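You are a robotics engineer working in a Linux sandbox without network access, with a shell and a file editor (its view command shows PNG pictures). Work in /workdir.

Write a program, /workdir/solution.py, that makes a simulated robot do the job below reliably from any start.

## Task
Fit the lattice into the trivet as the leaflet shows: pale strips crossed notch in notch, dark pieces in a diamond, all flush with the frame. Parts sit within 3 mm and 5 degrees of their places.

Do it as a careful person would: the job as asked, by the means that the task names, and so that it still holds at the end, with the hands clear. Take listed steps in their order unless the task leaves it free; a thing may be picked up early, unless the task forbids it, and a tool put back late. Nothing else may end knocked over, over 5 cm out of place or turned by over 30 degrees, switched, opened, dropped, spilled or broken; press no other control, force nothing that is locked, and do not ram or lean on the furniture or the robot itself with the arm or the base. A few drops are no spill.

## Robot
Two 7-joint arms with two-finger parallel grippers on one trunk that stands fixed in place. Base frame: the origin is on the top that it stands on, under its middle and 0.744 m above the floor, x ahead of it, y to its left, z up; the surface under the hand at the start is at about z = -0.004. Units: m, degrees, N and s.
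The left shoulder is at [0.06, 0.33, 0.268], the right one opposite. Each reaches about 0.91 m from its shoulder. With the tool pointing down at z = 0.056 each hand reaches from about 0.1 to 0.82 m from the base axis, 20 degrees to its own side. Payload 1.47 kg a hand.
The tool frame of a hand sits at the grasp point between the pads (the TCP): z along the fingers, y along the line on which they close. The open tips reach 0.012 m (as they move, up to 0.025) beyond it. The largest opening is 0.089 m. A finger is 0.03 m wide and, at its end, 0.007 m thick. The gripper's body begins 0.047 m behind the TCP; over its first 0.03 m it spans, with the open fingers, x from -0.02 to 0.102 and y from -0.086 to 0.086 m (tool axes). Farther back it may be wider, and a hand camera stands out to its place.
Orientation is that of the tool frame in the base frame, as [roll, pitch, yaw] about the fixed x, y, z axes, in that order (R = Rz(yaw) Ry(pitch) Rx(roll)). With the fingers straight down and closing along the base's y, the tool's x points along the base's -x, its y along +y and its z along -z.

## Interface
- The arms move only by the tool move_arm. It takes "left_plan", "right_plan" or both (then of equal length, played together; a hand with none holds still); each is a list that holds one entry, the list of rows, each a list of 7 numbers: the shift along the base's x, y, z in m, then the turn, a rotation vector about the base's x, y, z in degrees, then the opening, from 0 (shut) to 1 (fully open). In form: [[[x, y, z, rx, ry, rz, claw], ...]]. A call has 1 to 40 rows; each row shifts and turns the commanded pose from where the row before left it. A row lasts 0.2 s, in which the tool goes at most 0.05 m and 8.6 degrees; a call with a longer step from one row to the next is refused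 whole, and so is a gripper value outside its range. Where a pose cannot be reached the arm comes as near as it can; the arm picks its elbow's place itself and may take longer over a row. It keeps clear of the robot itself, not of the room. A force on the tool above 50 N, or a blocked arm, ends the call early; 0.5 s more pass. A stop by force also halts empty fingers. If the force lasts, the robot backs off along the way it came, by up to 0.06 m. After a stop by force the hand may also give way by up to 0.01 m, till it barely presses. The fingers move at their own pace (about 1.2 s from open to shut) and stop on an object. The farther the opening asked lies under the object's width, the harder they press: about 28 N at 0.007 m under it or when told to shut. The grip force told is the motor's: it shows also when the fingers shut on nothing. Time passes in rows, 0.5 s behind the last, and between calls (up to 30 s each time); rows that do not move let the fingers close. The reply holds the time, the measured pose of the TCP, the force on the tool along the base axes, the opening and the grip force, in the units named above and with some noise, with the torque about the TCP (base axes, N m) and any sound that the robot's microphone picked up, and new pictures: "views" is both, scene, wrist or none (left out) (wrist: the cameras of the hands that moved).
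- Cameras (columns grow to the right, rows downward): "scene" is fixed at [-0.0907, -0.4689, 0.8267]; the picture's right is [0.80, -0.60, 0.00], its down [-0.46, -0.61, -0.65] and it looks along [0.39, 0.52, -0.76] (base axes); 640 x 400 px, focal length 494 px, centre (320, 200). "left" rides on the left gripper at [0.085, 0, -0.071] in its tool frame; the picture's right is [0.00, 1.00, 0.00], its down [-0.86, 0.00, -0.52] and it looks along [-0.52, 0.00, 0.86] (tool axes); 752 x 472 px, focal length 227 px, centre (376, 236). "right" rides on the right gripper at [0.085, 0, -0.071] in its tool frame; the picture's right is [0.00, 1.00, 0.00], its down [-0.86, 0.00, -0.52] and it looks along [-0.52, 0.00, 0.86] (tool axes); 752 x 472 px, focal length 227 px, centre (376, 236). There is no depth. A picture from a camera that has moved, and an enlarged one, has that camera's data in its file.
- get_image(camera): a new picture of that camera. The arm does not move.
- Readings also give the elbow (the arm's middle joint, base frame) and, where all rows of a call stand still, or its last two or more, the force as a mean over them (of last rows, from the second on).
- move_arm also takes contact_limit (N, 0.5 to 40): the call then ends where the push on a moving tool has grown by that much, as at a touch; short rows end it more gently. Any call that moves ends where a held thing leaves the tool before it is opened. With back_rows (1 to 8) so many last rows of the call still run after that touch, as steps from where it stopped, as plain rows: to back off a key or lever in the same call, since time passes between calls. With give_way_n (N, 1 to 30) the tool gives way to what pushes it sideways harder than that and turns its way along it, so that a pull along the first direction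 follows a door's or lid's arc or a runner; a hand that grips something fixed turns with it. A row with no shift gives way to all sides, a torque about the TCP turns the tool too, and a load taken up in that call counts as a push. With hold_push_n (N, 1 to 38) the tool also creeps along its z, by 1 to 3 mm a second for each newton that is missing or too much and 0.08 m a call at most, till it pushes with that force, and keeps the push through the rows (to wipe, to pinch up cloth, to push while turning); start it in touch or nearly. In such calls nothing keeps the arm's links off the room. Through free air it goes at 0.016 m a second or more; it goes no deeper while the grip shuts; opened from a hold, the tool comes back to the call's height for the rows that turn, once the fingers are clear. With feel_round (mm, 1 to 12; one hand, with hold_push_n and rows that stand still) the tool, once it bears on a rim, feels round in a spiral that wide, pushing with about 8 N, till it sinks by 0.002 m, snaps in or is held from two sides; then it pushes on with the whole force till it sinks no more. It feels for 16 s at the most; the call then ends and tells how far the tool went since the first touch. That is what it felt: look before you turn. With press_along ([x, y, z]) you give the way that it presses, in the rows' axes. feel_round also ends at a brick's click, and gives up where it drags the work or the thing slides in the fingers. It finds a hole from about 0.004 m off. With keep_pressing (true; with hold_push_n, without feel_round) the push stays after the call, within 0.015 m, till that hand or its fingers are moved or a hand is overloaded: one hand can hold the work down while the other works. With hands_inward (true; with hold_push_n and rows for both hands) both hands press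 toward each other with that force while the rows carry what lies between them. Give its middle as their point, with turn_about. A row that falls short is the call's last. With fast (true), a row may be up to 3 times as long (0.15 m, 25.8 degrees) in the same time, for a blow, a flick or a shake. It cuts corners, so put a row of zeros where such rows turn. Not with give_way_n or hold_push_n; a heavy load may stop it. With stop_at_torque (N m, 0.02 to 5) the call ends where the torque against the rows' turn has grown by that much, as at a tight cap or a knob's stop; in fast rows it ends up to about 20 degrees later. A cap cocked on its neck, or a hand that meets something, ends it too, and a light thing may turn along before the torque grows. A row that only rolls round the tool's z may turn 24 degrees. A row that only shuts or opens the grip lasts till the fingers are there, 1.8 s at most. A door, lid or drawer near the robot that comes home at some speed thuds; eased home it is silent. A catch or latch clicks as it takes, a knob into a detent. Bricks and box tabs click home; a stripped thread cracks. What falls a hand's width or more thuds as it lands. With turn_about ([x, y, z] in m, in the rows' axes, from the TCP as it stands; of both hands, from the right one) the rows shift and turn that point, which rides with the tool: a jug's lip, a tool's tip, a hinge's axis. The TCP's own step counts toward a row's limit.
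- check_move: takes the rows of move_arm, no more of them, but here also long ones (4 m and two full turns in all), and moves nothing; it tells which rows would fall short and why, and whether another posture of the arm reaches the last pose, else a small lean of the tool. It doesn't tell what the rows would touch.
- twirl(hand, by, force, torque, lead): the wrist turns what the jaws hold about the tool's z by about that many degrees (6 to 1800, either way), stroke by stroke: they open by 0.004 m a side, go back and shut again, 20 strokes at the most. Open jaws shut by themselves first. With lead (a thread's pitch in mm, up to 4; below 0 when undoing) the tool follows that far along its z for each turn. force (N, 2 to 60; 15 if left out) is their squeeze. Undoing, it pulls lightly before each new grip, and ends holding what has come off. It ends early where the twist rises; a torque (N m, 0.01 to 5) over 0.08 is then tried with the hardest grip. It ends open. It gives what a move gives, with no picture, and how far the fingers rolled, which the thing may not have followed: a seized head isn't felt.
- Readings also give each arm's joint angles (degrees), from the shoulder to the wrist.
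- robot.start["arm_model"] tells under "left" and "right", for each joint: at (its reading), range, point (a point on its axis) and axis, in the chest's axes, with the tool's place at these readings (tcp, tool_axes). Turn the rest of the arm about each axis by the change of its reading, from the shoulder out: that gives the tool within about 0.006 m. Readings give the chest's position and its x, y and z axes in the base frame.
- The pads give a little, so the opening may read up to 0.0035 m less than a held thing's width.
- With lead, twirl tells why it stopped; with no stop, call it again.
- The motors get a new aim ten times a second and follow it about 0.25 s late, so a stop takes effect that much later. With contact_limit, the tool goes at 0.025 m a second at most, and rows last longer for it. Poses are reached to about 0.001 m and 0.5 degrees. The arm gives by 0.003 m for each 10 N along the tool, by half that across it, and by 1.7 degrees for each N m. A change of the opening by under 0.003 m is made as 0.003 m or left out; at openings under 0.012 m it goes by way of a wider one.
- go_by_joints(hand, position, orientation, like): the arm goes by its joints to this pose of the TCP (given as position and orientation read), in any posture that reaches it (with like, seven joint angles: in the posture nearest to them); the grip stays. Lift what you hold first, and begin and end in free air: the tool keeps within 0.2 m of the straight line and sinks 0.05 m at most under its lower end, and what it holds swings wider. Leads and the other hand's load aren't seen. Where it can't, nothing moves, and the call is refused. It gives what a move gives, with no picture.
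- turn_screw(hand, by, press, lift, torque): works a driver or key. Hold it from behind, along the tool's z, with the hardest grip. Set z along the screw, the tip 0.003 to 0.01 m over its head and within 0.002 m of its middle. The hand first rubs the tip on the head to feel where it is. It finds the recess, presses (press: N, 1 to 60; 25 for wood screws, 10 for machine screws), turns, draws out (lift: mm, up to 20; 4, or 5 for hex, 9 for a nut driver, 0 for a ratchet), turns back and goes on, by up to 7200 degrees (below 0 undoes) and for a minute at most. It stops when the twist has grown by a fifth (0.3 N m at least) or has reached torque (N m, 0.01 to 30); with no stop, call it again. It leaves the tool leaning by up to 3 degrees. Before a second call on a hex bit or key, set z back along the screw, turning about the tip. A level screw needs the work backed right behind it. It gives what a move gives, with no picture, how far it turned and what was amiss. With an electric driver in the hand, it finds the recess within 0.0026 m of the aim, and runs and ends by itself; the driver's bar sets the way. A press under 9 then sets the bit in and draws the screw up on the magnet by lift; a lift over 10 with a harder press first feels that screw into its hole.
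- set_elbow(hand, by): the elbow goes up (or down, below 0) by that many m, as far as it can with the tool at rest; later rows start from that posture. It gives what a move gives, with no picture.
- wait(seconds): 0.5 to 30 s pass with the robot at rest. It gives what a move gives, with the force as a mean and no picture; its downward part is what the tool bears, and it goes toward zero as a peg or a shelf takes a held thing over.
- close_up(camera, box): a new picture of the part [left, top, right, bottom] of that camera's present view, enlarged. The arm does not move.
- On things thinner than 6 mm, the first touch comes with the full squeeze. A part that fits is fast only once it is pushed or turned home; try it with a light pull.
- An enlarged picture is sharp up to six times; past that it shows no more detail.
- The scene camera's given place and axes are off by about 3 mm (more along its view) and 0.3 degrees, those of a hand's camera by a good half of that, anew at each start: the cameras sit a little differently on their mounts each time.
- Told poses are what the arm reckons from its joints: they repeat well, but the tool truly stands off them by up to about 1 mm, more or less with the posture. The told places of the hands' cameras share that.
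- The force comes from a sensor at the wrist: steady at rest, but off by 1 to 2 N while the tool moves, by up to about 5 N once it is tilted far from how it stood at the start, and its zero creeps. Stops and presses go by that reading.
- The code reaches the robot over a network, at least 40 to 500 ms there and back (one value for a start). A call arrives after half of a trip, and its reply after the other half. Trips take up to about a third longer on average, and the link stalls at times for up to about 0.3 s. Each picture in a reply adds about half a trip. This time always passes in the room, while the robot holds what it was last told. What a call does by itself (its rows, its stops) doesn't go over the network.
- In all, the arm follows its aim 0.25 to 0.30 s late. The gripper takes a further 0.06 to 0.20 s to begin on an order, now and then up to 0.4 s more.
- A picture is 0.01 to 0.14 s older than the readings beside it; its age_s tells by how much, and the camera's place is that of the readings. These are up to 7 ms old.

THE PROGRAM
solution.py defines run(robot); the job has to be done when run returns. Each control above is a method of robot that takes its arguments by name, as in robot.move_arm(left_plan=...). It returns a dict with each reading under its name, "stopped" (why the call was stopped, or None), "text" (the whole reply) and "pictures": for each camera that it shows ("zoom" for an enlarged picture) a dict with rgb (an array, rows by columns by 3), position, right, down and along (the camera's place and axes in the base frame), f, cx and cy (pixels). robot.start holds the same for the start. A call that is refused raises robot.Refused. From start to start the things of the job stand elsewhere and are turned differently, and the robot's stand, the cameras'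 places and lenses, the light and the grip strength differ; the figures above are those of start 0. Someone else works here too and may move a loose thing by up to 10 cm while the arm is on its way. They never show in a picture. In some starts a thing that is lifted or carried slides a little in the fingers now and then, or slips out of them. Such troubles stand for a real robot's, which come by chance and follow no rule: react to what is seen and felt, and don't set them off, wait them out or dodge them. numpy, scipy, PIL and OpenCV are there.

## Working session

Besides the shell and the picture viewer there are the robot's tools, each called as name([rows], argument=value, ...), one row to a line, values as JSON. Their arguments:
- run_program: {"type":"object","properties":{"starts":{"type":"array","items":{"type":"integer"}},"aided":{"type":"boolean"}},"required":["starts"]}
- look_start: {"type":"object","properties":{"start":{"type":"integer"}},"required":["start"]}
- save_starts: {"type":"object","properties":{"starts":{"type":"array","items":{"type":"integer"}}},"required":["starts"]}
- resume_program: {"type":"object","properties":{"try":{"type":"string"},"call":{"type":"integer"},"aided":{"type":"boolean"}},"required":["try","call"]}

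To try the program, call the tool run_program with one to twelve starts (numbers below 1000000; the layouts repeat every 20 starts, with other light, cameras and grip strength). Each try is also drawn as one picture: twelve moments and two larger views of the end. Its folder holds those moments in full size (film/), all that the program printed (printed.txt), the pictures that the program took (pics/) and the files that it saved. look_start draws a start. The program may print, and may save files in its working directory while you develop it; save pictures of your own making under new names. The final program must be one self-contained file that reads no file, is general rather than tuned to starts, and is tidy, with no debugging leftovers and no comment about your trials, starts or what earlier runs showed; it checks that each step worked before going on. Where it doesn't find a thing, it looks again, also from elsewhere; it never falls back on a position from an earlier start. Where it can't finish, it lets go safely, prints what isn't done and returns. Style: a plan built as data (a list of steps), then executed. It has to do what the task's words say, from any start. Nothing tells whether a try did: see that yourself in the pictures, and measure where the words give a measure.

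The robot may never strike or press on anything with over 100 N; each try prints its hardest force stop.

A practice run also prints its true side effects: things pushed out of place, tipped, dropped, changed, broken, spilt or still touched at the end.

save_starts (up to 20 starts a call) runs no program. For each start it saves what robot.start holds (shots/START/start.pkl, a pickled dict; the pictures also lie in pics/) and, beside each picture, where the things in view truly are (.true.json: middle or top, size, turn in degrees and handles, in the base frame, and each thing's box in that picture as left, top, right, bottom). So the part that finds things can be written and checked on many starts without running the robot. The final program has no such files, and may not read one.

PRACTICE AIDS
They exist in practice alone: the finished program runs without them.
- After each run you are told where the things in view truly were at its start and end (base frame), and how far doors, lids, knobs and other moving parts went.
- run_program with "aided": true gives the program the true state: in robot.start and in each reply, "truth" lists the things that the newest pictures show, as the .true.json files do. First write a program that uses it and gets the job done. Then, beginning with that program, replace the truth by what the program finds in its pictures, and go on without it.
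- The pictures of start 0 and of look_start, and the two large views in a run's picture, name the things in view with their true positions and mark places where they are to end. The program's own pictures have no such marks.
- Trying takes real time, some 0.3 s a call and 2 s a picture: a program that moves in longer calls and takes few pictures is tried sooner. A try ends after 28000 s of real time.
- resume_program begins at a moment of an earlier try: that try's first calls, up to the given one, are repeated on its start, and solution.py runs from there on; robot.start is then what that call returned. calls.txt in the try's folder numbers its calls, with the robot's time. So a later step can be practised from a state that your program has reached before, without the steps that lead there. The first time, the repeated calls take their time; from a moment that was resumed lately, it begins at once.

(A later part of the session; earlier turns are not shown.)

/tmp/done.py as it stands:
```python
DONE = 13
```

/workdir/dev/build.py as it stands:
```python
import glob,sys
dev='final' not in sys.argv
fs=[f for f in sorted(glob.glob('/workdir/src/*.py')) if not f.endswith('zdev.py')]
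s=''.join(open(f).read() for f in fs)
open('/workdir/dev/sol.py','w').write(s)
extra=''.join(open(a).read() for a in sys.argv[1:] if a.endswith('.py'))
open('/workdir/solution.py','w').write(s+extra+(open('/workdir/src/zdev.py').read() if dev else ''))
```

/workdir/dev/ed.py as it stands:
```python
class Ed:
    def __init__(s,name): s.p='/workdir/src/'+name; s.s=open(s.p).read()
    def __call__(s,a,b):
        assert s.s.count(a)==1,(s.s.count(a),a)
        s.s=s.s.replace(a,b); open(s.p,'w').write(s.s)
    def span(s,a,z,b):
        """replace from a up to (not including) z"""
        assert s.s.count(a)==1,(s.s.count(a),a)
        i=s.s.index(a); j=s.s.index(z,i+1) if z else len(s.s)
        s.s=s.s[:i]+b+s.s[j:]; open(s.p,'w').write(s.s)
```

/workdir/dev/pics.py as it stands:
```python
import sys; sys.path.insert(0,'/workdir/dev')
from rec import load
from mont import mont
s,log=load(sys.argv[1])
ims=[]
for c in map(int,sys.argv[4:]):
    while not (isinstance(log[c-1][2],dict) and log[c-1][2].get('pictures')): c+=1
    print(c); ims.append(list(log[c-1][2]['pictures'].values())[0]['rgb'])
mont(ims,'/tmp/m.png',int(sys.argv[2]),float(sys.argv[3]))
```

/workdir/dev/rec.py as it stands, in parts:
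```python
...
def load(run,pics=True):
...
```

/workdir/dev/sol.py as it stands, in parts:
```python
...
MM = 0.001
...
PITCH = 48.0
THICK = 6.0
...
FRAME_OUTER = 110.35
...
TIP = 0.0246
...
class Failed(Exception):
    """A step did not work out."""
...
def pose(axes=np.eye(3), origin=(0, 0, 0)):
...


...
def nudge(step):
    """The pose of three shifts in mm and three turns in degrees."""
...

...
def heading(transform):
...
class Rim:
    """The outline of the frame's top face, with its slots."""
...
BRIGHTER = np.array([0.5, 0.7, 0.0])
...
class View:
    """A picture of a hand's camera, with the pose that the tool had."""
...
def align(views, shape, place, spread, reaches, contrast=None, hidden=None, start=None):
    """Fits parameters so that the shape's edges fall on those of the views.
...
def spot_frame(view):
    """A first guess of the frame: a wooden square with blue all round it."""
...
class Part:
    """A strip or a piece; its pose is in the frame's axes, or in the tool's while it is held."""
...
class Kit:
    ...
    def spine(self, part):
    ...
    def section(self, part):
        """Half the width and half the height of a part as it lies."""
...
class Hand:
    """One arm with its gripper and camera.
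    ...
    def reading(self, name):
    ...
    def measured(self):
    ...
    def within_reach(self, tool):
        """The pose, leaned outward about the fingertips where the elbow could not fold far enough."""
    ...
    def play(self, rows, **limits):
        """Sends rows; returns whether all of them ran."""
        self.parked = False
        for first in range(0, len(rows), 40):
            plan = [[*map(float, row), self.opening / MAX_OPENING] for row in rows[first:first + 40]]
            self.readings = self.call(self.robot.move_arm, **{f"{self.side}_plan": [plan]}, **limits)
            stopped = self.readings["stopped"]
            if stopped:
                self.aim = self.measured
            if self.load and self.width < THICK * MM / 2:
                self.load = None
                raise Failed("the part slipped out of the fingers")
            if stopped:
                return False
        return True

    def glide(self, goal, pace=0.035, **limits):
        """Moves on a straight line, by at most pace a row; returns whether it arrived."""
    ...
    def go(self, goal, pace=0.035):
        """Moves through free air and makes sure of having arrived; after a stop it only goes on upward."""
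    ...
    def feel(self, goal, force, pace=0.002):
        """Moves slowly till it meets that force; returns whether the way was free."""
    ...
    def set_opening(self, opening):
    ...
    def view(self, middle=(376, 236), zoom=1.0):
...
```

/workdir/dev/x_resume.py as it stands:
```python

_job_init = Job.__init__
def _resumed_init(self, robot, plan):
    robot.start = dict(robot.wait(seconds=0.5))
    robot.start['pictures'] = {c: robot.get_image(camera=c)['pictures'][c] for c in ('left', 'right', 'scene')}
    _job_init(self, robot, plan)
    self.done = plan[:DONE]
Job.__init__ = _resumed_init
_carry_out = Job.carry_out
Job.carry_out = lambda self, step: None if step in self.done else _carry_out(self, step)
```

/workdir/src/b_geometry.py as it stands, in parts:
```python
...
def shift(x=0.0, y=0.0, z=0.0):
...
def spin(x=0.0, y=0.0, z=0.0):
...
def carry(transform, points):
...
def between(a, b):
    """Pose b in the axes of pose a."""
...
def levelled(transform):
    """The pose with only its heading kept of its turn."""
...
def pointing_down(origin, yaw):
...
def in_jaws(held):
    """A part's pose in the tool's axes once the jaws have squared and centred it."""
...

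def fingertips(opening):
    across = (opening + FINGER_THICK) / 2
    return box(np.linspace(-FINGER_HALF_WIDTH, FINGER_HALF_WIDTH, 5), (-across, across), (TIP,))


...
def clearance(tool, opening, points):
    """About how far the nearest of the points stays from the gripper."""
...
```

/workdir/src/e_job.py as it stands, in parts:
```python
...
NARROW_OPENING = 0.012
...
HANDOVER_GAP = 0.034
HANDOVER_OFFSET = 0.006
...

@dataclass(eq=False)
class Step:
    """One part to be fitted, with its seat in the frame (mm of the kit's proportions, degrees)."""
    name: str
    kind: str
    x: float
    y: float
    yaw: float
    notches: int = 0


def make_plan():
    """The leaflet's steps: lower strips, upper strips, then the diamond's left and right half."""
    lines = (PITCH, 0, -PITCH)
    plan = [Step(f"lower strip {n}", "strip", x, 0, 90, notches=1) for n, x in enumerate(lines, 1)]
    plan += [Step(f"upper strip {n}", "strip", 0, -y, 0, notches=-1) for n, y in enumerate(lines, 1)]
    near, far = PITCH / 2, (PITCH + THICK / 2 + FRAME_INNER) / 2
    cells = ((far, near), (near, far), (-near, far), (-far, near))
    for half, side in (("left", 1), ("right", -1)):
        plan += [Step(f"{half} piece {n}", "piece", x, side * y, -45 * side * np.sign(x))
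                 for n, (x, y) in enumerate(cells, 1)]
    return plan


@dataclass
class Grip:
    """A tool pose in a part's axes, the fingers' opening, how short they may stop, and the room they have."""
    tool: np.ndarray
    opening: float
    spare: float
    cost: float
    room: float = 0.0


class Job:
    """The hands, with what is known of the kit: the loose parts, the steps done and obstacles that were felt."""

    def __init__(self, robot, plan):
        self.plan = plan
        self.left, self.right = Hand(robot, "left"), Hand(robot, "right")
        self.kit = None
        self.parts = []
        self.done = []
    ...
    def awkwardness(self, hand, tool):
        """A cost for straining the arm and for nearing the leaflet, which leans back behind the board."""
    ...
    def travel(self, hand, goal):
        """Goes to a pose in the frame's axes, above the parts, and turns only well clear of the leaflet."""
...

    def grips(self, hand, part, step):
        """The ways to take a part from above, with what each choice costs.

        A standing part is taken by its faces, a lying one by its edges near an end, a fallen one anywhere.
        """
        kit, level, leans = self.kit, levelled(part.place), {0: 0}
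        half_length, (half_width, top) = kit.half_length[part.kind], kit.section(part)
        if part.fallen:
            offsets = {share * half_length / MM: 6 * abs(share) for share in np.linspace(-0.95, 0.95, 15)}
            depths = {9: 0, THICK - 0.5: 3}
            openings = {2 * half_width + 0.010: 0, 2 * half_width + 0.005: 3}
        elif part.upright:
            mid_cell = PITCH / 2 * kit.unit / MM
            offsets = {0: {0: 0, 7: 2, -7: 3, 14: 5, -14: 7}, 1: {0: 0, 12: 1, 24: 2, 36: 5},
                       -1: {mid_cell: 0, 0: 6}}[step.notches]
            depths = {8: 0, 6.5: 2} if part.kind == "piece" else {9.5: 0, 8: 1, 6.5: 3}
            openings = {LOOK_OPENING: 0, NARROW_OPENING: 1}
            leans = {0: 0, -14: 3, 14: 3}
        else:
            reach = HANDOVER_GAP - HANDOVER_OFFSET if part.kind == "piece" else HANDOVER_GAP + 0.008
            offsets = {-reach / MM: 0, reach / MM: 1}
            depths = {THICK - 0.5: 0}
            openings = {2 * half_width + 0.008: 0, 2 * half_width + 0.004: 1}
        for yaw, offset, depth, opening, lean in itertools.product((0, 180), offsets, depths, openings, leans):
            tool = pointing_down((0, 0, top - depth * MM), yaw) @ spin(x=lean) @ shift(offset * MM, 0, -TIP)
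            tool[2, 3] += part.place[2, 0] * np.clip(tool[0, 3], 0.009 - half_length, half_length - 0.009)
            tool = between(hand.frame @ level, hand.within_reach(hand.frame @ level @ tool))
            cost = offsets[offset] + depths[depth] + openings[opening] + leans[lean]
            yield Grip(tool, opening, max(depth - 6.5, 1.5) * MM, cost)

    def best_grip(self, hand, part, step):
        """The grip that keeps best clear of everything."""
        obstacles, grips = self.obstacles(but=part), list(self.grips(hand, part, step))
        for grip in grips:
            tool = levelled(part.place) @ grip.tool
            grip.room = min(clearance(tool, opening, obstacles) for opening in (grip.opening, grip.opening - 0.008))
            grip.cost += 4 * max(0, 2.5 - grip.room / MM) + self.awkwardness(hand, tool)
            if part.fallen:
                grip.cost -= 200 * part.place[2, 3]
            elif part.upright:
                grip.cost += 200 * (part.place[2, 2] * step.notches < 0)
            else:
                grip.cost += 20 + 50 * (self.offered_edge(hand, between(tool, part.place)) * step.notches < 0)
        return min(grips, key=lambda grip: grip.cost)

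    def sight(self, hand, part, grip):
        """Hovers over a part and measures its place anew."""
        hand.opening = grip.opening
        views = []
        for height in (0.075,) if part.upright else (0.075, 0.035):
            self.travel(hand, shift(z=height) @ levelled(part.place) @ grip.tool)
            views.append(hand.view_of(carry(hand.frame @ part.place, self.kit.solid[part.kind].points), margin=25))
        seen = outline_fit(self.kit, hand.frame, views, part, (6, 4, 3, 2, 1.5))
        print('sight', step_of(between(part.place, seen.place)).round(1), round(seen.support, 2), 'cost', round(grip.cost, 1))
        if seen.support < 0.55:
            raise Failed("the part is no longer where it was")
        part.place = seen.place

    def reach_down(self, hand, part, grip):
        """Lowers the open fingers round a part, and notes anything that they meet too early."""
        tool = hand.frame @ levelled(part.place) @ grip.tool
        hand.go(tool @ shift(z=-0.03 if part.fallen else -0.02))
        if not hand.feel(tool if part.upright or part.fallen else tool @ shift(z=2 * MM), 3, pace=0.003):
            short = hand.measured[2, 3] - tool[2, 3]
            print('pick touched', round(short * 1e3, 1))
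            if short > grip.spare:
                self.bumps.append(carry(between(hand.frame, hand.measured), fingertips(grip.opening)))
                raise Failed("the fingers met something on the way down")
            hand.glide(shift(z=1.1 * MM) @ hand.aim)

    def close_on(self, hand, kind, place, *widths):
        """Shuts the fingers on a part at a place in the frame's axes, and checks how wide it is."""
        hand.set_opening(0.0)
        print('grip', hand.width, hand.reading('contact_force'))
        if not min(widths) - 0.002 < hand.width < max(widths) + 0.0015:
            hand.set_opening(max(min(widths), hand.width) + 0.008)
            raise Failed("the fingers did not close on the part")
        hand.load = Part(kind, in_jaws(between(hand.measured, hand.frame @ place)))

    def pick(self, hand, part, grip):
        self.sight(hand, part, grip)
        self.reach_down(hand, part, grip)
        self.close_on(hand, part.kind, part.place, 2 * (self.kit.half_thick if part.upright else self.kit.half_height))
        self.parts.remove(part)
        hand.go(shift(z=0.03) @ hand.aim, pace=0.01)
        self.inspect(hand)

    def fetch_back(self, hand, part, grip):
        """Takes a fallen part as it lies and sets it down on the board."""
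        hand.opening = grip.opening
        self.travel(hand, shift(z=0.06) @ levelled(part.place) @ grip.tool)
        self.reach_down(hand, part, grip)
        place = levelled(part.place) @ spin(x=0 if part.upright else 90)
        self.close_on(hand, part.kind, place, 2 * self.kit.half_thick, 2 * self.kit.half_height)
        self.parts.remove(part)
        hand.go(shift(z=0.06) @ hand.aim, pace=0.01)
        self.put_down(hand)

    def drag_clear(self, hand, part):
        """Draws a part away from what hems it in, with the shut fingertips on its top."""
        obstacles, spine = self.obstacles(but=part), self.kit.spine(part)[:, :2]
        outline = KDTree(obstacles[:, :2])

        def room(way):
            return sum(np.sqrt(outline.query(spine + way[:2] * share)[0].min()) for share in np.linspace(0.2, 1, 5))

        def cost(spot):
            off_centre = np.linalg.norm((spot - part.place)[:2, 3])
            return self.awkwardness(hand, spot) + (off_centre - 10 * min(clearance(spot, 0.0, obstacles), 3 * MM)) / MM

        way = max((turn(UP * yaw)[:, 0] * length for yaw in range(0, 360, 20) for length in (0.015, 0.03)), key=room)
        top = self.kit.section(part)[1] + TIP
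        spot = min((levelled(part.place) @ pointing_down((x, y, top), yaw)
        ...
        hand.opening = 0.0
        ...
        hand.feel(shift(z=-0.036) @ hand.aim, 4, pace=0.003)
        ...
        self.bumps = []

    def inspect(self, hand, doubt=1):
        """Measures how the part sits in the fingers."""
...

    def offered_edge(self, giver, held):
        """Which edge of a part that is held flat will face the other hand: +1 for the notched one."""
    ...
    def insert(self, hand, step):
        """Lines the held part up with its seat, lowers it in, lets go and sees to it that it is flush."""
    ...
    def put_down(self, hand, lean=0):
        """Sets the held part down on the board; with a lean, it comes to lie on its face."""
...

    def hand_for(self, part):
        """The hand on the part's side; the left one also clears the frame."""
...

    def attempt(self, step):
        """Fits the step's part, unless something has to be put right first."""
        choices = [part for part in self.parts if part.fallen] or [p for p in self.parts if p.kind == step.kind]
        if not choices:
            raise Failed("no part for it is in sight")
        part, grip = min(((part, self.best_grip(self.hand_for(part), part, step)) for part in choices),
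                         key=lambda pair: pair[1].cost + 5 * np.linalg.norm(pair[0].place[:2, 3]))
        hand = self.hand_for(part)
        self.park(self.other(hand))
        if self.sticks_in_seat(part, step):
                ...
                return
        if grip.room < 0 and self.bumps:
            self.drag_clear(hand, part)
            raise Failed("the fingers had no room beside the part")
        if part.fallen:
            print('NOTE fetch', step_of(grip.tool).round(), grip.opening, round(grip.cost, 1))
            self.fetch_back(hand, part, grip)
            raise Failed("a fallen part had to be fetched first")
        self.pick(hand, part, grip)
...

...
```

View /tmp/m.png

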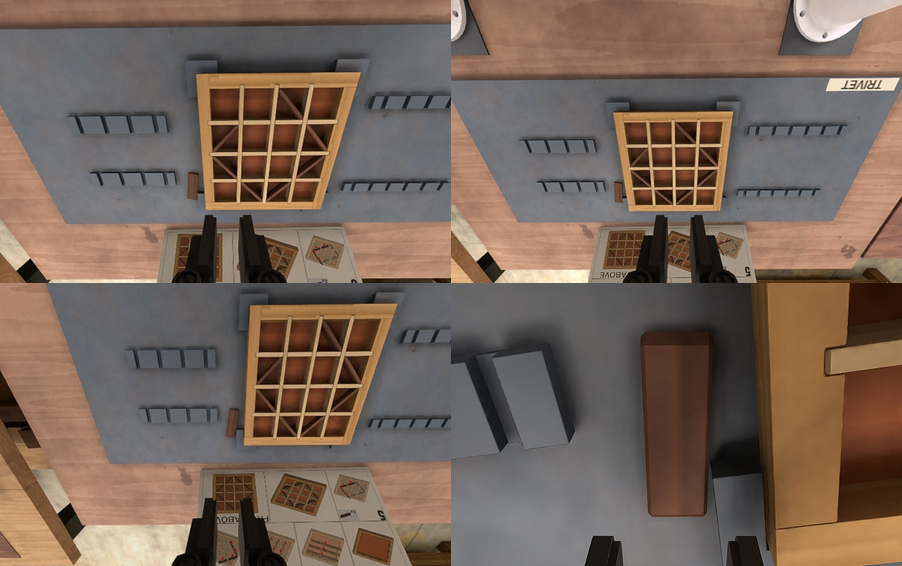

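```bash
cd /workdir && cat > /tmp/e.py <<'E'
import sys; sys.path.insert(0,'/workdir/dev')
from ed import Ed
e=Ed('e_job.py')
e.span('    def drag_clear(','    def inspect(','')
e('''        if grip.room < 0 and self.bumps:
            self.drag_clear(hand, part)
            raise Failed("the fingers had no room beside the part")
        if part.fallen:
''','''        if grip.makeshift:
''')
e('raise Failed("a fallen part had to be fetched first")','raise Failed("a part had to be brought into the open first")')
e.span('@dataclass\nclass Grip:','class Job:','''@dataclass
class Grip:
    """A tool pose in a part's levelled axes, with the part's width there and how short the fingers may stop.

    A makeshift grip only serves to bring the part into the open.
    """
    tool: np.ndarray
    width: float
    opening: float
    spare: float
    cost: float
    makeshift: bool


def grips_on(kit, part, offsets, depths, margins, leans=None, by_ends=False, makeshift=False):
    """All grips from these choices (mm and degrees, each with its cost)."""
    half_length, (half_width, top) = kit.half_length[part.kind], kit.section(part)
    width, yaws = (2 * half_length, (90, 270)) if by_ends else (2 * half_width, (0, 180))
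    leans = leans or {0: 0}
    for yaw, offset, depth, margin, lean in itertools.product(yaws, offsets, depths, margins, leans):
        tool = pointing_down((0, 0, top - depth * MM), yaw) @ spin(x=lean) @ shift(offset * MM, 0, -TIP)
        tool[2, 3] += part.place[2, 0] * np.clip(tool[0, 3], 0.009 - half_length, half_length - 0.009)
        cost = offsets[offset] + depths[depth] + margins[margin] + leans[lean] + 18 * makeshift
        yield Grip(tool, width, max(width + margin * MM, NARROW_OPENING), max(depth - 6.5, 1.5) * MM, cost, makeshift)


def proper_grips(kit, part, step):
    """A standing part is taken by its faces; a lying one by its edges near an end, to be handed over."""
    if part.fallen:
        return
    if not part.upright:
        reach = HANDOVER_GAP - HANDOVER_OFFSET if part.kind == "piece" else HANDOVER_GAP + 0.008
        yield from grips_on(kit, part, {-reach / MM: 0, reach / MM: 1}, {THICK - 0.5: 0}, {8: 0, 4: 1})
        return
    mid_cell = PITCH / 2 * kit.unit / MM
    offsets = {0: {0: 0, 7: 2, -7: 3, 14: 5, -14: 7}, 1: {0: 0, 12: 1, 24: 2, 36: 5}, -1: {mid_cell: 0, 0: 6}}
    depths = {8: 0, 6.5: 2} if part.kind == "piece" else {9.5: 0, 8: 1, 6.5: 3}
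    yield from grips_on(kit, part, offsets[step.notches], depths, {8: 0, 5.5: 1}, {0: 0, -14: 3, 14: 3})


def makeshift_grips(kit, part):
    """Any part may be taken as it lies anywhere along it, and a level piece also by its ends."""
    offsets = {share * kit.half_length[part.kind] / MM: 6 * abs(share) for share in np.linspace(-0.95, 0.95, 15)}
    depths = {9: 0, THICK - 0.5: 3} if part.fallen or part.upright else {THICK - 0.5: 0}
    yield from grips_on(kit, part, offsets, depths, {10: 0, 5: 3}, makeshift=True)
    if part.kind == "piece" and abs(part.place[2, 0]) < 0.05:
        offsets = {offset: 2 + abs(offset) / 4 for offset in range(-12, 13, 4)}
        yield from grips_on(kit, part, offsets, depths, {8: 0, 4: 2}, by_ends=True, makeshift=True)


''')
e.span('    def grips(self, hand, part, step):','    def sight(','''    def best_grip(self, hand, part, step):
        """The grip that suits the arm, brings the notches the right way up and keeps clear of everything."""
        level, obstacles = levelled(part.place), self.obstacles(but=part)
        grips = [*proper_grips(self.kit, part, step), *makeshift_grips(self.kit, part)]
        for grip in grips:
            grip.tool = between(hand.frame @ level, hand.within_reach(hand.frame @ level @ grip.tool))
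            held = between(level @ grip.tool, part.place)
            notches = part.place[2, 2] if part.upright else 0 if grip.makeshift else self.offered_edge(hand, held)
            grip.cost += self.awkwardness(hand, level @ grip.tool)
            grip.cost += 20 * (not part.upright) + 200 * (notches * step.notches < 0)
        best = None
        for grip in sorted(grips, key=lambda grip: grip.cost):
            if best and grip.cost > best.cost:
                break
            room = min(clearance(level @ grip.tool, opening, obstacles) for opening in (grip.opening, grip.width))
            grip.cost += 4 * max(0, 2.5 - room / MM)
            best = min(best or grip, grip, key=lambda grip: grip.cost)
        return best

''')
e.span('    def reach_down(','    def inspect(','''    def reach_down(self, hand, part, grip):
        """Lowers the open fingers round a part, and notes anything that they meet too early."""
        tool = hand.frame @ levelled(part.place) @ grip.tool @ shift(z=tip_retreat(grip.width))
        hand.go(tool @ shift(z=-0.03 if grip.makeshift else -0.02))
        if not hand.feel(tool if part.upright or grip.makeshift else tool @ shift(z=2 * MM), 3, pace=0.003):
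            short = hand.measured[2, 3] - tool[2, 3]
            print('pick touched', round(short * 1e3, 1))
            if short > grip.spare:
                self.bumps.append(carry(between(hand.frame, hand.measured), fingertips(grip.opening)))
                raise Failed("the fingers met something on the way down")
            hand.glide(shift(z=1.1 * MM) @ hand.aim)

    def close_on(self, hand, kind, place, *widths):
        """Shuts the fingers on a part at a place in the frame's axes, and checks how wide it is."""
        hand.set_opening(0.0)
        print('grip', hand.width, hand.reading('contact_force'))
        if not min(widths) - 0.002 < hand.width < max(widths) + 0.0015:
            hand.set_opening(max(min(widths), hand.width) + 0.008)
            raise Failed("the fingers did not close on the part")
        hand.load = Part(kind, in_jaws(between(hand.measured, hand.frame @ place)))

    def pick(self, hand, part, grip):
        self.sight(hand, part, grip)
        self.reach_down(hand, part, grip)
        self.close_on(hand, part.kind, part.place, 2 * (self.kit.half_thick if part.upright else self.kit.half_height))
        self.parts.remove(part)
        hand.go(shift(z=0.03) @ hand.aim, pace=0.01)
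        self.inspect(hand)

    def bring_into_open(self, hand, part, grip):
        """Takes a part that has fallen or is hemmed in, and sets it down where there is room."""
        if part.fallen:
            hand.opening = grip.opening
            self.travel(hand, shift(z=0.06) @ levelled(part.place) @ grip.tool)
        else:
            self.sight(hand, part, grip)
        self.reach_down(hand, part, grip)
        place = levelled(part.place) @ spin(x=0 if part.upright else 90)
        self.close_on(hand, part.kind, place, 2 * self.kit.half_thick, 2 * self.kit.half_height, grip.width)
        self.parts.remove(part)
        hand.go(shift(z=0.06) @ hand.aim, pace=0.01)
        self.put_down(hand)

''')
e('self.fetch_back(hand, part, grip)','self.bring_into_open(hand, part, grip)')
e('''        choices = [part for part in self.parts if part.fallen] or [p for p in self.parts if p.kind == step.kind]
''','''        in_the_way = [part for part in self.parts if self.on_frame(part)]
        choices = in_the_way or [part for part in self.parts if part.kind == step.kind]
''')
e('key=lambda pair: pair[1].cost + 5 * np.linalg.norm(pair[0].place[:2, 3]))','key=lambda pair: pair[1].cost + 5 * np.hypot(*pair[0].place[:2, 3]) - 200 * pair[0].place[2, 3])')
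e.span('    def hand_for(','    def attempt(','''    def on_frame(self, part):
        return np.abs(self.kit.spine(part)[:, :2]).max(1).min() < FRAME_OUTER * self.kit.unit

    def hand_for(self, part):
        return self.left if part.place[1, 3] > (-0.1 if self.on_frame(part) else 0) else self.right

''')
e=Ed('b_geometry.py')
e('''def fingertips(opening):''','''def tip_retreat(opening):
    """How much less far than TIP the fingers reach at an opening."""
    return 2.2 * max(opening - 0.014, 0) ** 2


def fingertips(opening):''')
e('(-across, across), (TIP,))','(-across, across), (TIP - tip_retreat(opening),))')
E
python3 /tmp/e.py; python3 dev/build.py dev/x_resume.py /tmp/done.py && python3 dev/lint.py
```

```text
long 1494
```

resume_program(try="025_start34", call=750)

```text
start 34: the program ran to its end; ended at 1912 s after 354 calls; force stops 0; side effects: none; picture: runs/027_start34/film.png
truly, at the start (base frame, m): notched strip middle [0.345, 0.247, 0.021], turned 0.0 degrees; notched strip middle [0.344, 0.349, 0.021], turned 0.0 degrees; notched strip middle [0.345, 0.281, 0.021], turned 0.0 degrees; notched strip middle [0.344, 0.383, 0.021], turned 0.0 degrees; notched strip middle [0.345, 0.315, 0.021], turned 0.0 degrees; notched strip middle [0.344, 0.417, 0.021], turned 0.0 degrees; pointed piece middle [0.346, -0.065, 0.019], turned 27.0 degrees; pointed piece middle [0.451, -0.081, 0.019], turned 18.0 degrees; pointed piece middle [0.341, -0.276, 0.019], turned -130.0 degrees; pointed piece middle [0.304, -0.244, 0.021], turned 0.0 degrees; pointed piece middle [0.403, -0.118, 0.021], turned 0.0 degrees; pointed piece middle [0.403, -0.16, 0.021], turned 0.0 degrees; pointed piece middle [0.438, -0.312, 0.019],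 turned 54.0 degrees; pointed piece middle [0.29, -0.281, 0.019], turned -60.0 degrees; lattice trivet leaflet middle [0.632, 0.066, 0.129], turned -89.0 degrees; lattice frame middle [0.346, 0.072, 0.021], turned -90.0 degrees
truly, at the end (base frame, m): notched strip middle [0.297, 0.072, 0.024], turned -90.0 degrees; notched strip middle [0.347, 0.022, 0.024], turned 0.0 degrees; notched strip middle [0.397, 0.073, 0.024], turned -90.0 degrees; notched strip middle [0.346, 0.122, 0.024], turned 0.0 degrees; notched strip middle [0.347, 0.072, 0.024], turned -90.0 degrees; notched strip middle [0.347, 0.072, 0.024], turned 1.0 degrees; pointed piece middle [0.323, -0.003, 0.024], turned -44.0 degrees; pointed piece middle [0.422, 0.098, 0.024], turned 135.0 degrees; pointed piece middle [0.272, 0.097, 0.024], turned -134.0 degrees; pointed piece middle [0.321, 0.147, 0.024], turned 45.0 degrees; pointed piece middle [0.379, -0.225, 0.012], turned -90.0 degrees; pointed piece middle [0.371, 0.148, 0.024], turned 135.0 degrees; pointed piece middle [0.373, -0.003, 0.024], turned 45.0 degrees; pointed piece middle [0.422, 0.048, 0.024], turned 46.0 degrees; lattice frame middle [0.347, 0.072, 0.021], turned -90.0 degrees; veneer press platen middle [0.428, -0.838, 0.189], slid to 0.0 (shut 0.0, open 0.05)
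truly, parts that move: veneer press platen slides from 0 (shut) to 50 (open) mm: 0 at the start, 0 to 0 on the way, 0 at the end
```

```bash
cd /workdir && cut -c1-170 runs/027_start34/out.txt | tail -n +15 | head -70
```

```text
[12] find [ 1.39 -7.47  9.61  0.    0.   -2.61  4.51] 0.86
[18] cal [ 1.03  1.45  0.92  0.    0.    0.06 -0.31 -1.11  0.85 -0.12 -0.05 -0.07] 0.76
[20] rise [0.93 1.   1.02] -0.0008378098306099577 0.0010418932166977885 [0.34680148 0.07207385 0.0337    ] 0.4547157368822155
[28] TROUBLE the frame was not found
[36] find [-0.76 -9.03 10.32  0.    0.   -2.56  3.96] 0.81
[42] cal [ 0.34  0.05  0.43  0.    0.    0.01  0.1  -1.21  1.12 -0.06 -0.06 -0.07] 0.77
[44] rise [0.93 1.   1.02] -0.0010519924932727506 0.0010406568203533023 [0.34705454 0.07199011 0.0337    ] 0.45047069891161684
[54] find [-6.   -5.95  8.49 -0.   -0.   -2.55  4.31] 0.8
[60] cal [-0.45 -2.85 -0.16  0.   -0.    0.04 -0.12 -0.91 -2.75  0.03  0.2  -0.04] 0.71
[62] rise [0.94 1.   1.  ] 0.0014680167271378664 0.0010418313174812908 [0.34689797 0.0718877  0.0338    ] 0.4827291235350739
[75] survey 
[88] survey p(72,-140,-21|0|0.99)
[88] NOTE fetch [  -0.    8.   22.  127. -127.   -0.] 0.06945163691220167 42.2
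[93] sight [ 0.2 -0.3  0.2 -0.1 -0.2  0.1] 0.84 cost 42.2
[96] grip 0.0612 [-0.1 -1.3  1.2]
[99] STOPPED stopped in row 17 (right hand): the held thing left the tool; the commanded pose is now the measured one
[99] TROUBLE the right hand did not get where it should
[100] TROUBLE the part slipped out of the fingers
[104] frame [ 0.08  0.07 -0.03 -0.04 -0.02  0.01] 0.74
[116] survey 
[129] survey p(29,-297,-21|0|0.94)
[134] sight [0.8 1.8 0.2 0.2 0.  2. ] 1.05 cost 36.2
[136] pick touched 6.6
[136] TROUBLE the fingers met something on the way down
[140] frame [ 0.02  0.05 -0.2  -0.06  0.    0.  ] 0.76
[152] survey 
[165] survey p(29,-297,-21|0|0.94)
[170] sight [-0.   1.4  0.3  0.3  0.4 -2.1] 1.05 cost 36.5
[172] pick touched 7.1
[172] TROUBLE the fingers met something on the way down
[176] frame [-0.2  -0.03 -0.11 -0.05 -0.01  0.01] 0.74
[188] survey 
[201] survey p(29,-297,-21|0|0.94)
[206] sight [ 0.1  1.3  0.3  0.3  0.3 -2.1] 1.04 cost 39.2
[208] pick touched 7.4
[208] TROUBLE the fingers met something on the way down
[212] frame [-0.23  0.08 -0.01 -0.05 -0.01  0.  ] 0.74
[224] survey 
[237] survey p(29,-297,-21|0|0.94)
[242] sight [ 0.   1.3  0.1  0.2  0.4 -1.8] 1.01 cost 41.7
[244] pick touched 7.2
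[244] TROUBLE the fingers met something on the way down
[248] frame [ 0.02 -0.1  -0.36 -0.06 -0.02  0.01] 0.75
[260] survey 
[273] survey p(29,-297,-21|0|0.96)
[278] sight [0.8 1.8 0.4 0.2 0.  1.8] 1.05 cost 41.5
[280] pick touched 7.1
[280] TROUBLE the fingers met something on the way down
[284] frame [-0.11 -0.15 -0.13 -0.06 -0.    0.01] 0.75
[296] survey 
[309] survey p(29,-297,-21|0|0.94)
[314] sight [0.4 1.5 0.3 0.2 0.  1.8] 1.05 cost 41.5
[316] pick touched 7.2
[316] TROUBLE the fingers met something on the way down
[320] frame [-0.23 -0.03 -0.   -0.05  0.    0.01] 0.74
[332] survey 
[345] survey p(29,-297,-21|0|0.94)
[350] sight [0.5 1.5 0.4 0.1 0.  1.7] 1.05 cost 42.1
[352] pick touched 7.1
[352] TROUBLE the fingers met something on the way down
[352] Not done: right piece 4 (the fingers met something on the way down)
```

```bash
cd /workdir && cat > /tmp/e.py <<'E'
import sys; sys.path.insert(0,'/workdir/dev')
from ed import Ed
e=Ed('e_job.py')
e('grip.cost += 4 * max(0, 2.5 - room / MM)\n','grip.cost += 4 * max(0, 2.5 - room / MM) + 20 * max(0, -room / MM)\n')
e('''on the way down")
            hand.glide(shift(z=1.1 * MM) @ hand.aim)
''','''on the way down")
''')
e.span('        part, grip = min(((part, self.best_grip','        hand = self.hand_for(part)','''        grips = {part: self.best_grip(self.hand_for(part), part, step) for part in choices}
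        part = min(choices, key=lambda p: grips[p].cost + 5 * np.hypot(*p.place[:2, 3]) - 200 * p.place[2, 3])
''')
e('        hand = self.hand_for(part)\n','        hand, grip = self.hand_for(part), grips[part]\n')
e=Ed('d_hand.py')
e('''            stopped = self.readings["stopped"]
''','''            stopped = self.readings["stopped"] or ""
''')
e('if self.load and self.width < THICK * MM / 2:','if self.load and ("left the tool" in stopped or self.width < THICK * MM / 2):')
E
python3 /tmp/e.py; python3 dev/build.py dev/x_resume.py /tmp/done.py && python3 dev/lint.py; cat dev/replay.py; cat > /tmp/f.py <<'E'
import sys,types; sys.path.insert(0,'/workdir/dev')
from cases import *
from sol import *
s,log=load('026_start34'); ims=[]
st=dict(log[0][2]); st['pictures']={c:log[i+1][2]['pictures'][c] for i,c in enumerate(('left','right'))}
h=Hand(types.SimpleNamespace(start=st),'left')
for c in (24,26,28,46,48,50):
    v=View(log[c-1][2]['pictures']['zoom'],h); v.raw=log[c-1][2]['pictures']['zoom']['rgb']; guess=spot_frame(v); rim=Rim(MM)
    def place(step, view): return between(view.camera, guess @ nudge(step)) @ pose(np.eye(3) * (1 + step[6] / 100))
    fit = align([v], rim, place, [20, 20, 0, 0, 0, 5, 8], (10, 6, 4, 2, 1.5), BRIGHTER)
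    print(c,guess[:3,3],heading(guess),fit.step.round(1),fit.support)
E
python3 /tmp/f.py
```

```text
"""offline replay of a recorded run: replies are handed out in order"""
import pickle,sys,numpy as np,cv2
sys.path.insert(0,'/workdir/dev')
from rec import load
np.set_printoptions(precision=2,suppress=True,linewidth=170)
class End(BaseException): pass
class Fake:
    class Refused(Exception): pass
    def __init__(s,run,stop=None):
        s.start,s.log=load(run); s.i=0; s.stop=stop
    def __getattr__(s,name):
        def call(**kw):
            if s.i>=len(s.log) or s.i==s.stop: raise End()
            n,k,r=s.log[s.i]
            if n!=name: print('DIVERGED at',s.i,n,name); raise End()
            s.i+=1
            return r
        return call
def draw(view,items,sol):
    im=view.rgb.clip(0,255).astype(np.uint8).copy()
    for shape,T,col,*c in items:
        _,px,_,_=sol.visible_edges(view,shape,sol.between(view.camera,T),c[0] if c else None,None)
        for u in px: cv2.circle(im,tuple(((u-0.5)*16).astype(int)),14,col,-1,cv2.LINE_AA,4)
    return im
24 [0.34 0.08 0.02] 3.0000000000000004 [ 2.8 -1.7  0.   0.   0.  -2.5  4. ] 0.4269230769230769
26 [0.34 0.08 0.02] 3.0000000000000004 [ 3.1 -3.5  0.  -0.   0.  -2.4  3.2] 0.36346153846153845
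28 [0.35 0.08 0.02] 3.0000000000000004 [ 0.9  0.5  0.   0.  -0.  -2.5 -0.1] 0.35
46 [0.34 0.08 0.02] 3.0000000000000004 [ 2.9 -1.8  0.   0.   0.  -2.5  4.4] 0.42115384615384616
48 [0.34 0.08 0.02] 3.0000000000000004 [ 2.4 -2.9  0.   0.   0.  -2.3  2.4] 0.3596153846153846
50 [0.35 0.08 0.02] 3.0000000000000004 [-3.6 -1.1  0.   0.  -0.  -2.5  4.8] 0.4115384615384615
```

```bash
cd /workdir && python3 - <<'E'
import sys; sys.path.insert(0,'/workdir/dev')
from ed import Ed
e=Ed('e_job.py')
e('''            if fit.support < 0.5:
                continue''','''            if fit.support < 0.3:
                continue''')
E
python3 dev/build.py dev/x_resume.py /tmp/done.py && python3 dev/lint.py
```

```text
(no output)
```

resume_program(try="027_start34", call=102)

```text
start 34: the program ran to its end; ended at 321 s after 82 calls; force stops 0; side effects: none; picture: runs/028_start34/film.png
truly, at the start (base frame, m): notched strip middle [0.345, 0.247, 0.021], turned 0.0 degrees; notched strip middle [0.344, 0.349, 0.021], turned 0.0 degrees; notched strip middle [0.345, 0.281, 0.021], turned 0.0 degrees; notched strip middle [0.344, 0.383, 0.021], turned 0.0 degrees; notched strip middle [0.345, 0.315, 0.021], turned 0.0 degrees; notched strip middle [0.344, 0.417, 0.021], turned 0.0 degrees; pointed piece middle [0.346, -0.065, 0.019], turned 27.0 degrees; pointed piece middle [0.451, -0.081, 0.019], turned 18.0 degrees; pointed piece middle [0.341, -0.276, 0.019], turned -130.0 degrees; pointed piece middle [0.304, -0.244, 0.021], turned 0.0 degrees; pointed piece middle [0.403, -0.118, 0.021], turned 0.0 degrees; pointed piece middle [0.403, -0.16, 0.021], turned 0.0 degrees; pointed piece middle [0.438, -0.312, 0.019], turned 54.0 degrees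; pointed piece middle [0.29, -0.281, 0.019], turned -60.0 degrees; lattice trivet leaflet middle [0.632, 0.066, 0.129], turned -89.0 degrees; lattice frame middle [0.346, 0.072, 0.021], turned -90.0 degrees
truly, at the end (base frame, m): notched strip middle [0.347, 0.254, 0.022], turned 0.0 degrees; notched strip middle [0.344, 0.349, 0.021], turned 0.0 degrees; notched strip middle [0.344, 0.28, 0.021], turned 1.0 degrees; notched strip middle [0.344, 0.383, 0.021], turned 0.0 degrees; notched strip middle [0.345, 0.315, 0.021], turned 0.0 degrees; notched strip middle [0.344, 0.417, 0.021], turned 0.0 degrees; pointed piece middle [0.346, -0.065, 0.019], turned 27.0 degrees; pointed piece middle [0.272, 0.046, 0.024], turned 137.0 degrees; pointed piece middle [0.341, -0.276, 0.019], turned -130.0 degrees; pointed piece middle [0.304, -0.244, 0.021], turned 0.0 degrees; pointed piece middle [0.403, -0.118, 0.021], turned 0.0 degrees; pointed piece middle [0.403, -0.16, 0.021], turned 0.0 degrees; pointed piece middle [0.438, -0.312, 0.019], turned 54.0 degrees; pointed piece middle [0.29, -0.281, 0.019], turned -60.0 degrees; lattice frame middle [0.346, 0.072, 0.021], turned -90.0 degrees; veneer press platen middle [0.428, -0.838, 0.189], slid to 0.0 (shut 0.0, open 0.05)
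truly, parts that move: veneer press platen slides from 0 (shut) to 50 (open) mm: 0 at the start, 0 to 0 on the way, 0 at the end
```

```bash
cd /workdir && cut -c1-170 runs/028_start34/out.txt | tail -n +15 | head -70
```

```text
[12] find [ 1.28 -4.76 10.69 -0.    0.    3.37  4.01] 1.0
[18] cal [ 1.45  1.52  0.1  -0.   -0.    0.15  0.04 -0.99  1.06 -0.04 -0.09 -0.14] 0.99
[20] rise [0.92 1.   1.02] -0.0011919467062187494 0.0010404835177523527 [0.34647004 0.0717095  0.0336    ] 0.5156549425398427
[26] find [ 1.83 -6.95  9.55 -0.   -0.   -2.56  3.79] 0.99
[32] cal [ 0.28 -2.73 -0.75 -0.    0.    0.02  0.17 -0.76 -2.86  0.01  0.12 -0.02] 0.97
[34] rise [0.94 1.   1.01] 0.001104111468389228 0.0010396666131246093 [0.34648423 0.07142222 0.0339    ] 0.45852626891884757
[47] survey s(0,243,-13|1|1.05) s(2,182,-12|0|1.03) s(0,345,-13|-1|1.01) s(0,311,-13|-1|1.01) s(0,276,-13|-1|0.99) s(-1,209,-13|1|0.98)
[60] survey p(-8,-348,-13|1|1.05) p(88,-384,-13|1|1.05) p(54,-232,-13|1|1.05) p(102,-154,-13|1|1.05) p(-1,-137,-13|1|1.05) p(54,-190,-13|1|0.98) p(-59,-352,-13|1|0.98) p(
[63] sight [ 0.5  0.3  0.  -0.   0.   0.1] 1.04 cost 0.1
[66] grip 0.0061 [ 0.3  0.  -0.4]
[68] held [-0.    0.04  0.68  0.   -0.   -0.26] 1.0 0.91 49
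[73] frame [-0.21  0.34 -0.03 -0.01 -0.04  0.03] 0.99
[77] proud 9.2
[80] pressed [-0.]
```

resume_program(try="025_start34", call=750)

```text
start 34: the program ran to its end; ended at 1570 s after 141 calls; force stops 0; side effects: none; picture: runs/029_start34/film.png
truly, at the start (base frame, m): notched strip middle [0.345, 0.247, 0.021], turned 0.0 degrees; notched strip middle [0.344, 0.349, 0.021], turned 0.0 degrees; notched strip middle [0.345, 0.281, 0.021], turned 0.0 degrees; notched strip middle [0.344, 0.383, 0.021], turned 0.0 degrees; notched strip middle [0.345, 0.315, 0.021], turned 0.0 degrees; notched strip middle [0.344, 0.417, 0.021], turned 0.0 degrees; pointed piece middle [0.346, -0.065, 0.019], turned 27.0 degrees; pointed piece middle [0.451, -0.081, 0.019], turned 18.0 degrees; pointed piece middle [0.341, -0.276, 0.019], turned -130.0 degrees; pointed piece middle [0.304, -0.244, 0.021], turned 0.0 degrees; pointed piece middle [0.403, -0.118, 0.021], turned 0.0 degrees; pointed piece middle [0.403, -0.16, 0.021], turned 0.0 degrees; pointed piece middle [0.438, -0.312, 0.019], turned 54.0 degrees; pointed piece middle [0.29, -0.281, 0.019], turned -60.0 degrees; lattice trivet leaflet middle [0.632, 0.066, 0.129], turned -89.0 degrees; lattice frame middle [0.346, 0.072, 0.021], turned -90.0 degrees
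truly, at the end (base frame, m):
```

```bash
cd /workdir && cut -c1-170 runs/029_start34/out.txt | tail -n +21 | head -70
```

```text
[47] survey 
[60] survey p(72,-140,-21|0|0.99)
[60] NOTE fetch [   0.    8.   22.  127. -127.    0.] 0.0693880766738604 42.2
[65] sight [ 0.4 -0.4  0.1 -0.1 -0.2 -0. ] 0.82 cost 42.2
[68] grip 0.0612 [-0.9 -1.4  3.2]
[75] TROUBLE a part had to be brought into the open first
[79] frame [ 0.13  0.23 -0.05  0.05  0.03 -0.01] 0.74
[91] survey 
[104] survey p(1,-400,-21|0|1.05)
[109] sight [-0.1 -0.4 -0.4 -0.1 -0.  -0.3] 1.05 cost 20.0
[111] pick touched 0.6
[112] grip 0.0201 [-0.4 -0.8  1.6]
[114] held [ 0.18 -0.09 -0.07 -0.   -0.04 -0.09] 1.0 0.94 66
[122] grip 0.0061 [ 1.  -0.4  0.5]
[127] held [-0.06 -0.45  0.25  0.   -0.   -0.21] 0.96 0.91 48
[130] frame [-0.09  0.62 -0.24 -0.01  0.01 -0.08] 0.77
[134] lowered True [ 1.2 -0.4  0.7] -0.5
[136] proud 10.7
[139] pressed [0.4]
```

```bash
cd /workdir && python3 - <<'E'
import sys; sys.path.insert(0,'/workdir/dev')
from ed import Ed
e=Ed('e_job.py')
e('''"""The place on the hand's half of the board where its part has most room."""''','''"""The nearest place on the hand's half of the board where its part has room all round."""''')
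e('''            return min(obstacles.query(spine)[0].min(), 1.5 * to_edge, reach - 0.22, 0.65 - reach)
''','''            room = min(obstacles.query(spine)[0].min(), 1.2 * to_edge, reach - 0.2, 0.65 - reach, 0.036)
            return room - 0.02 * np.linalg.norm((hand.frame @ spot - hand.aim)[:2, 3])
''')
E
python3 dev/build.py dev/x_slip.py && python3 dev/lint.py
```

```text
(no output)
```

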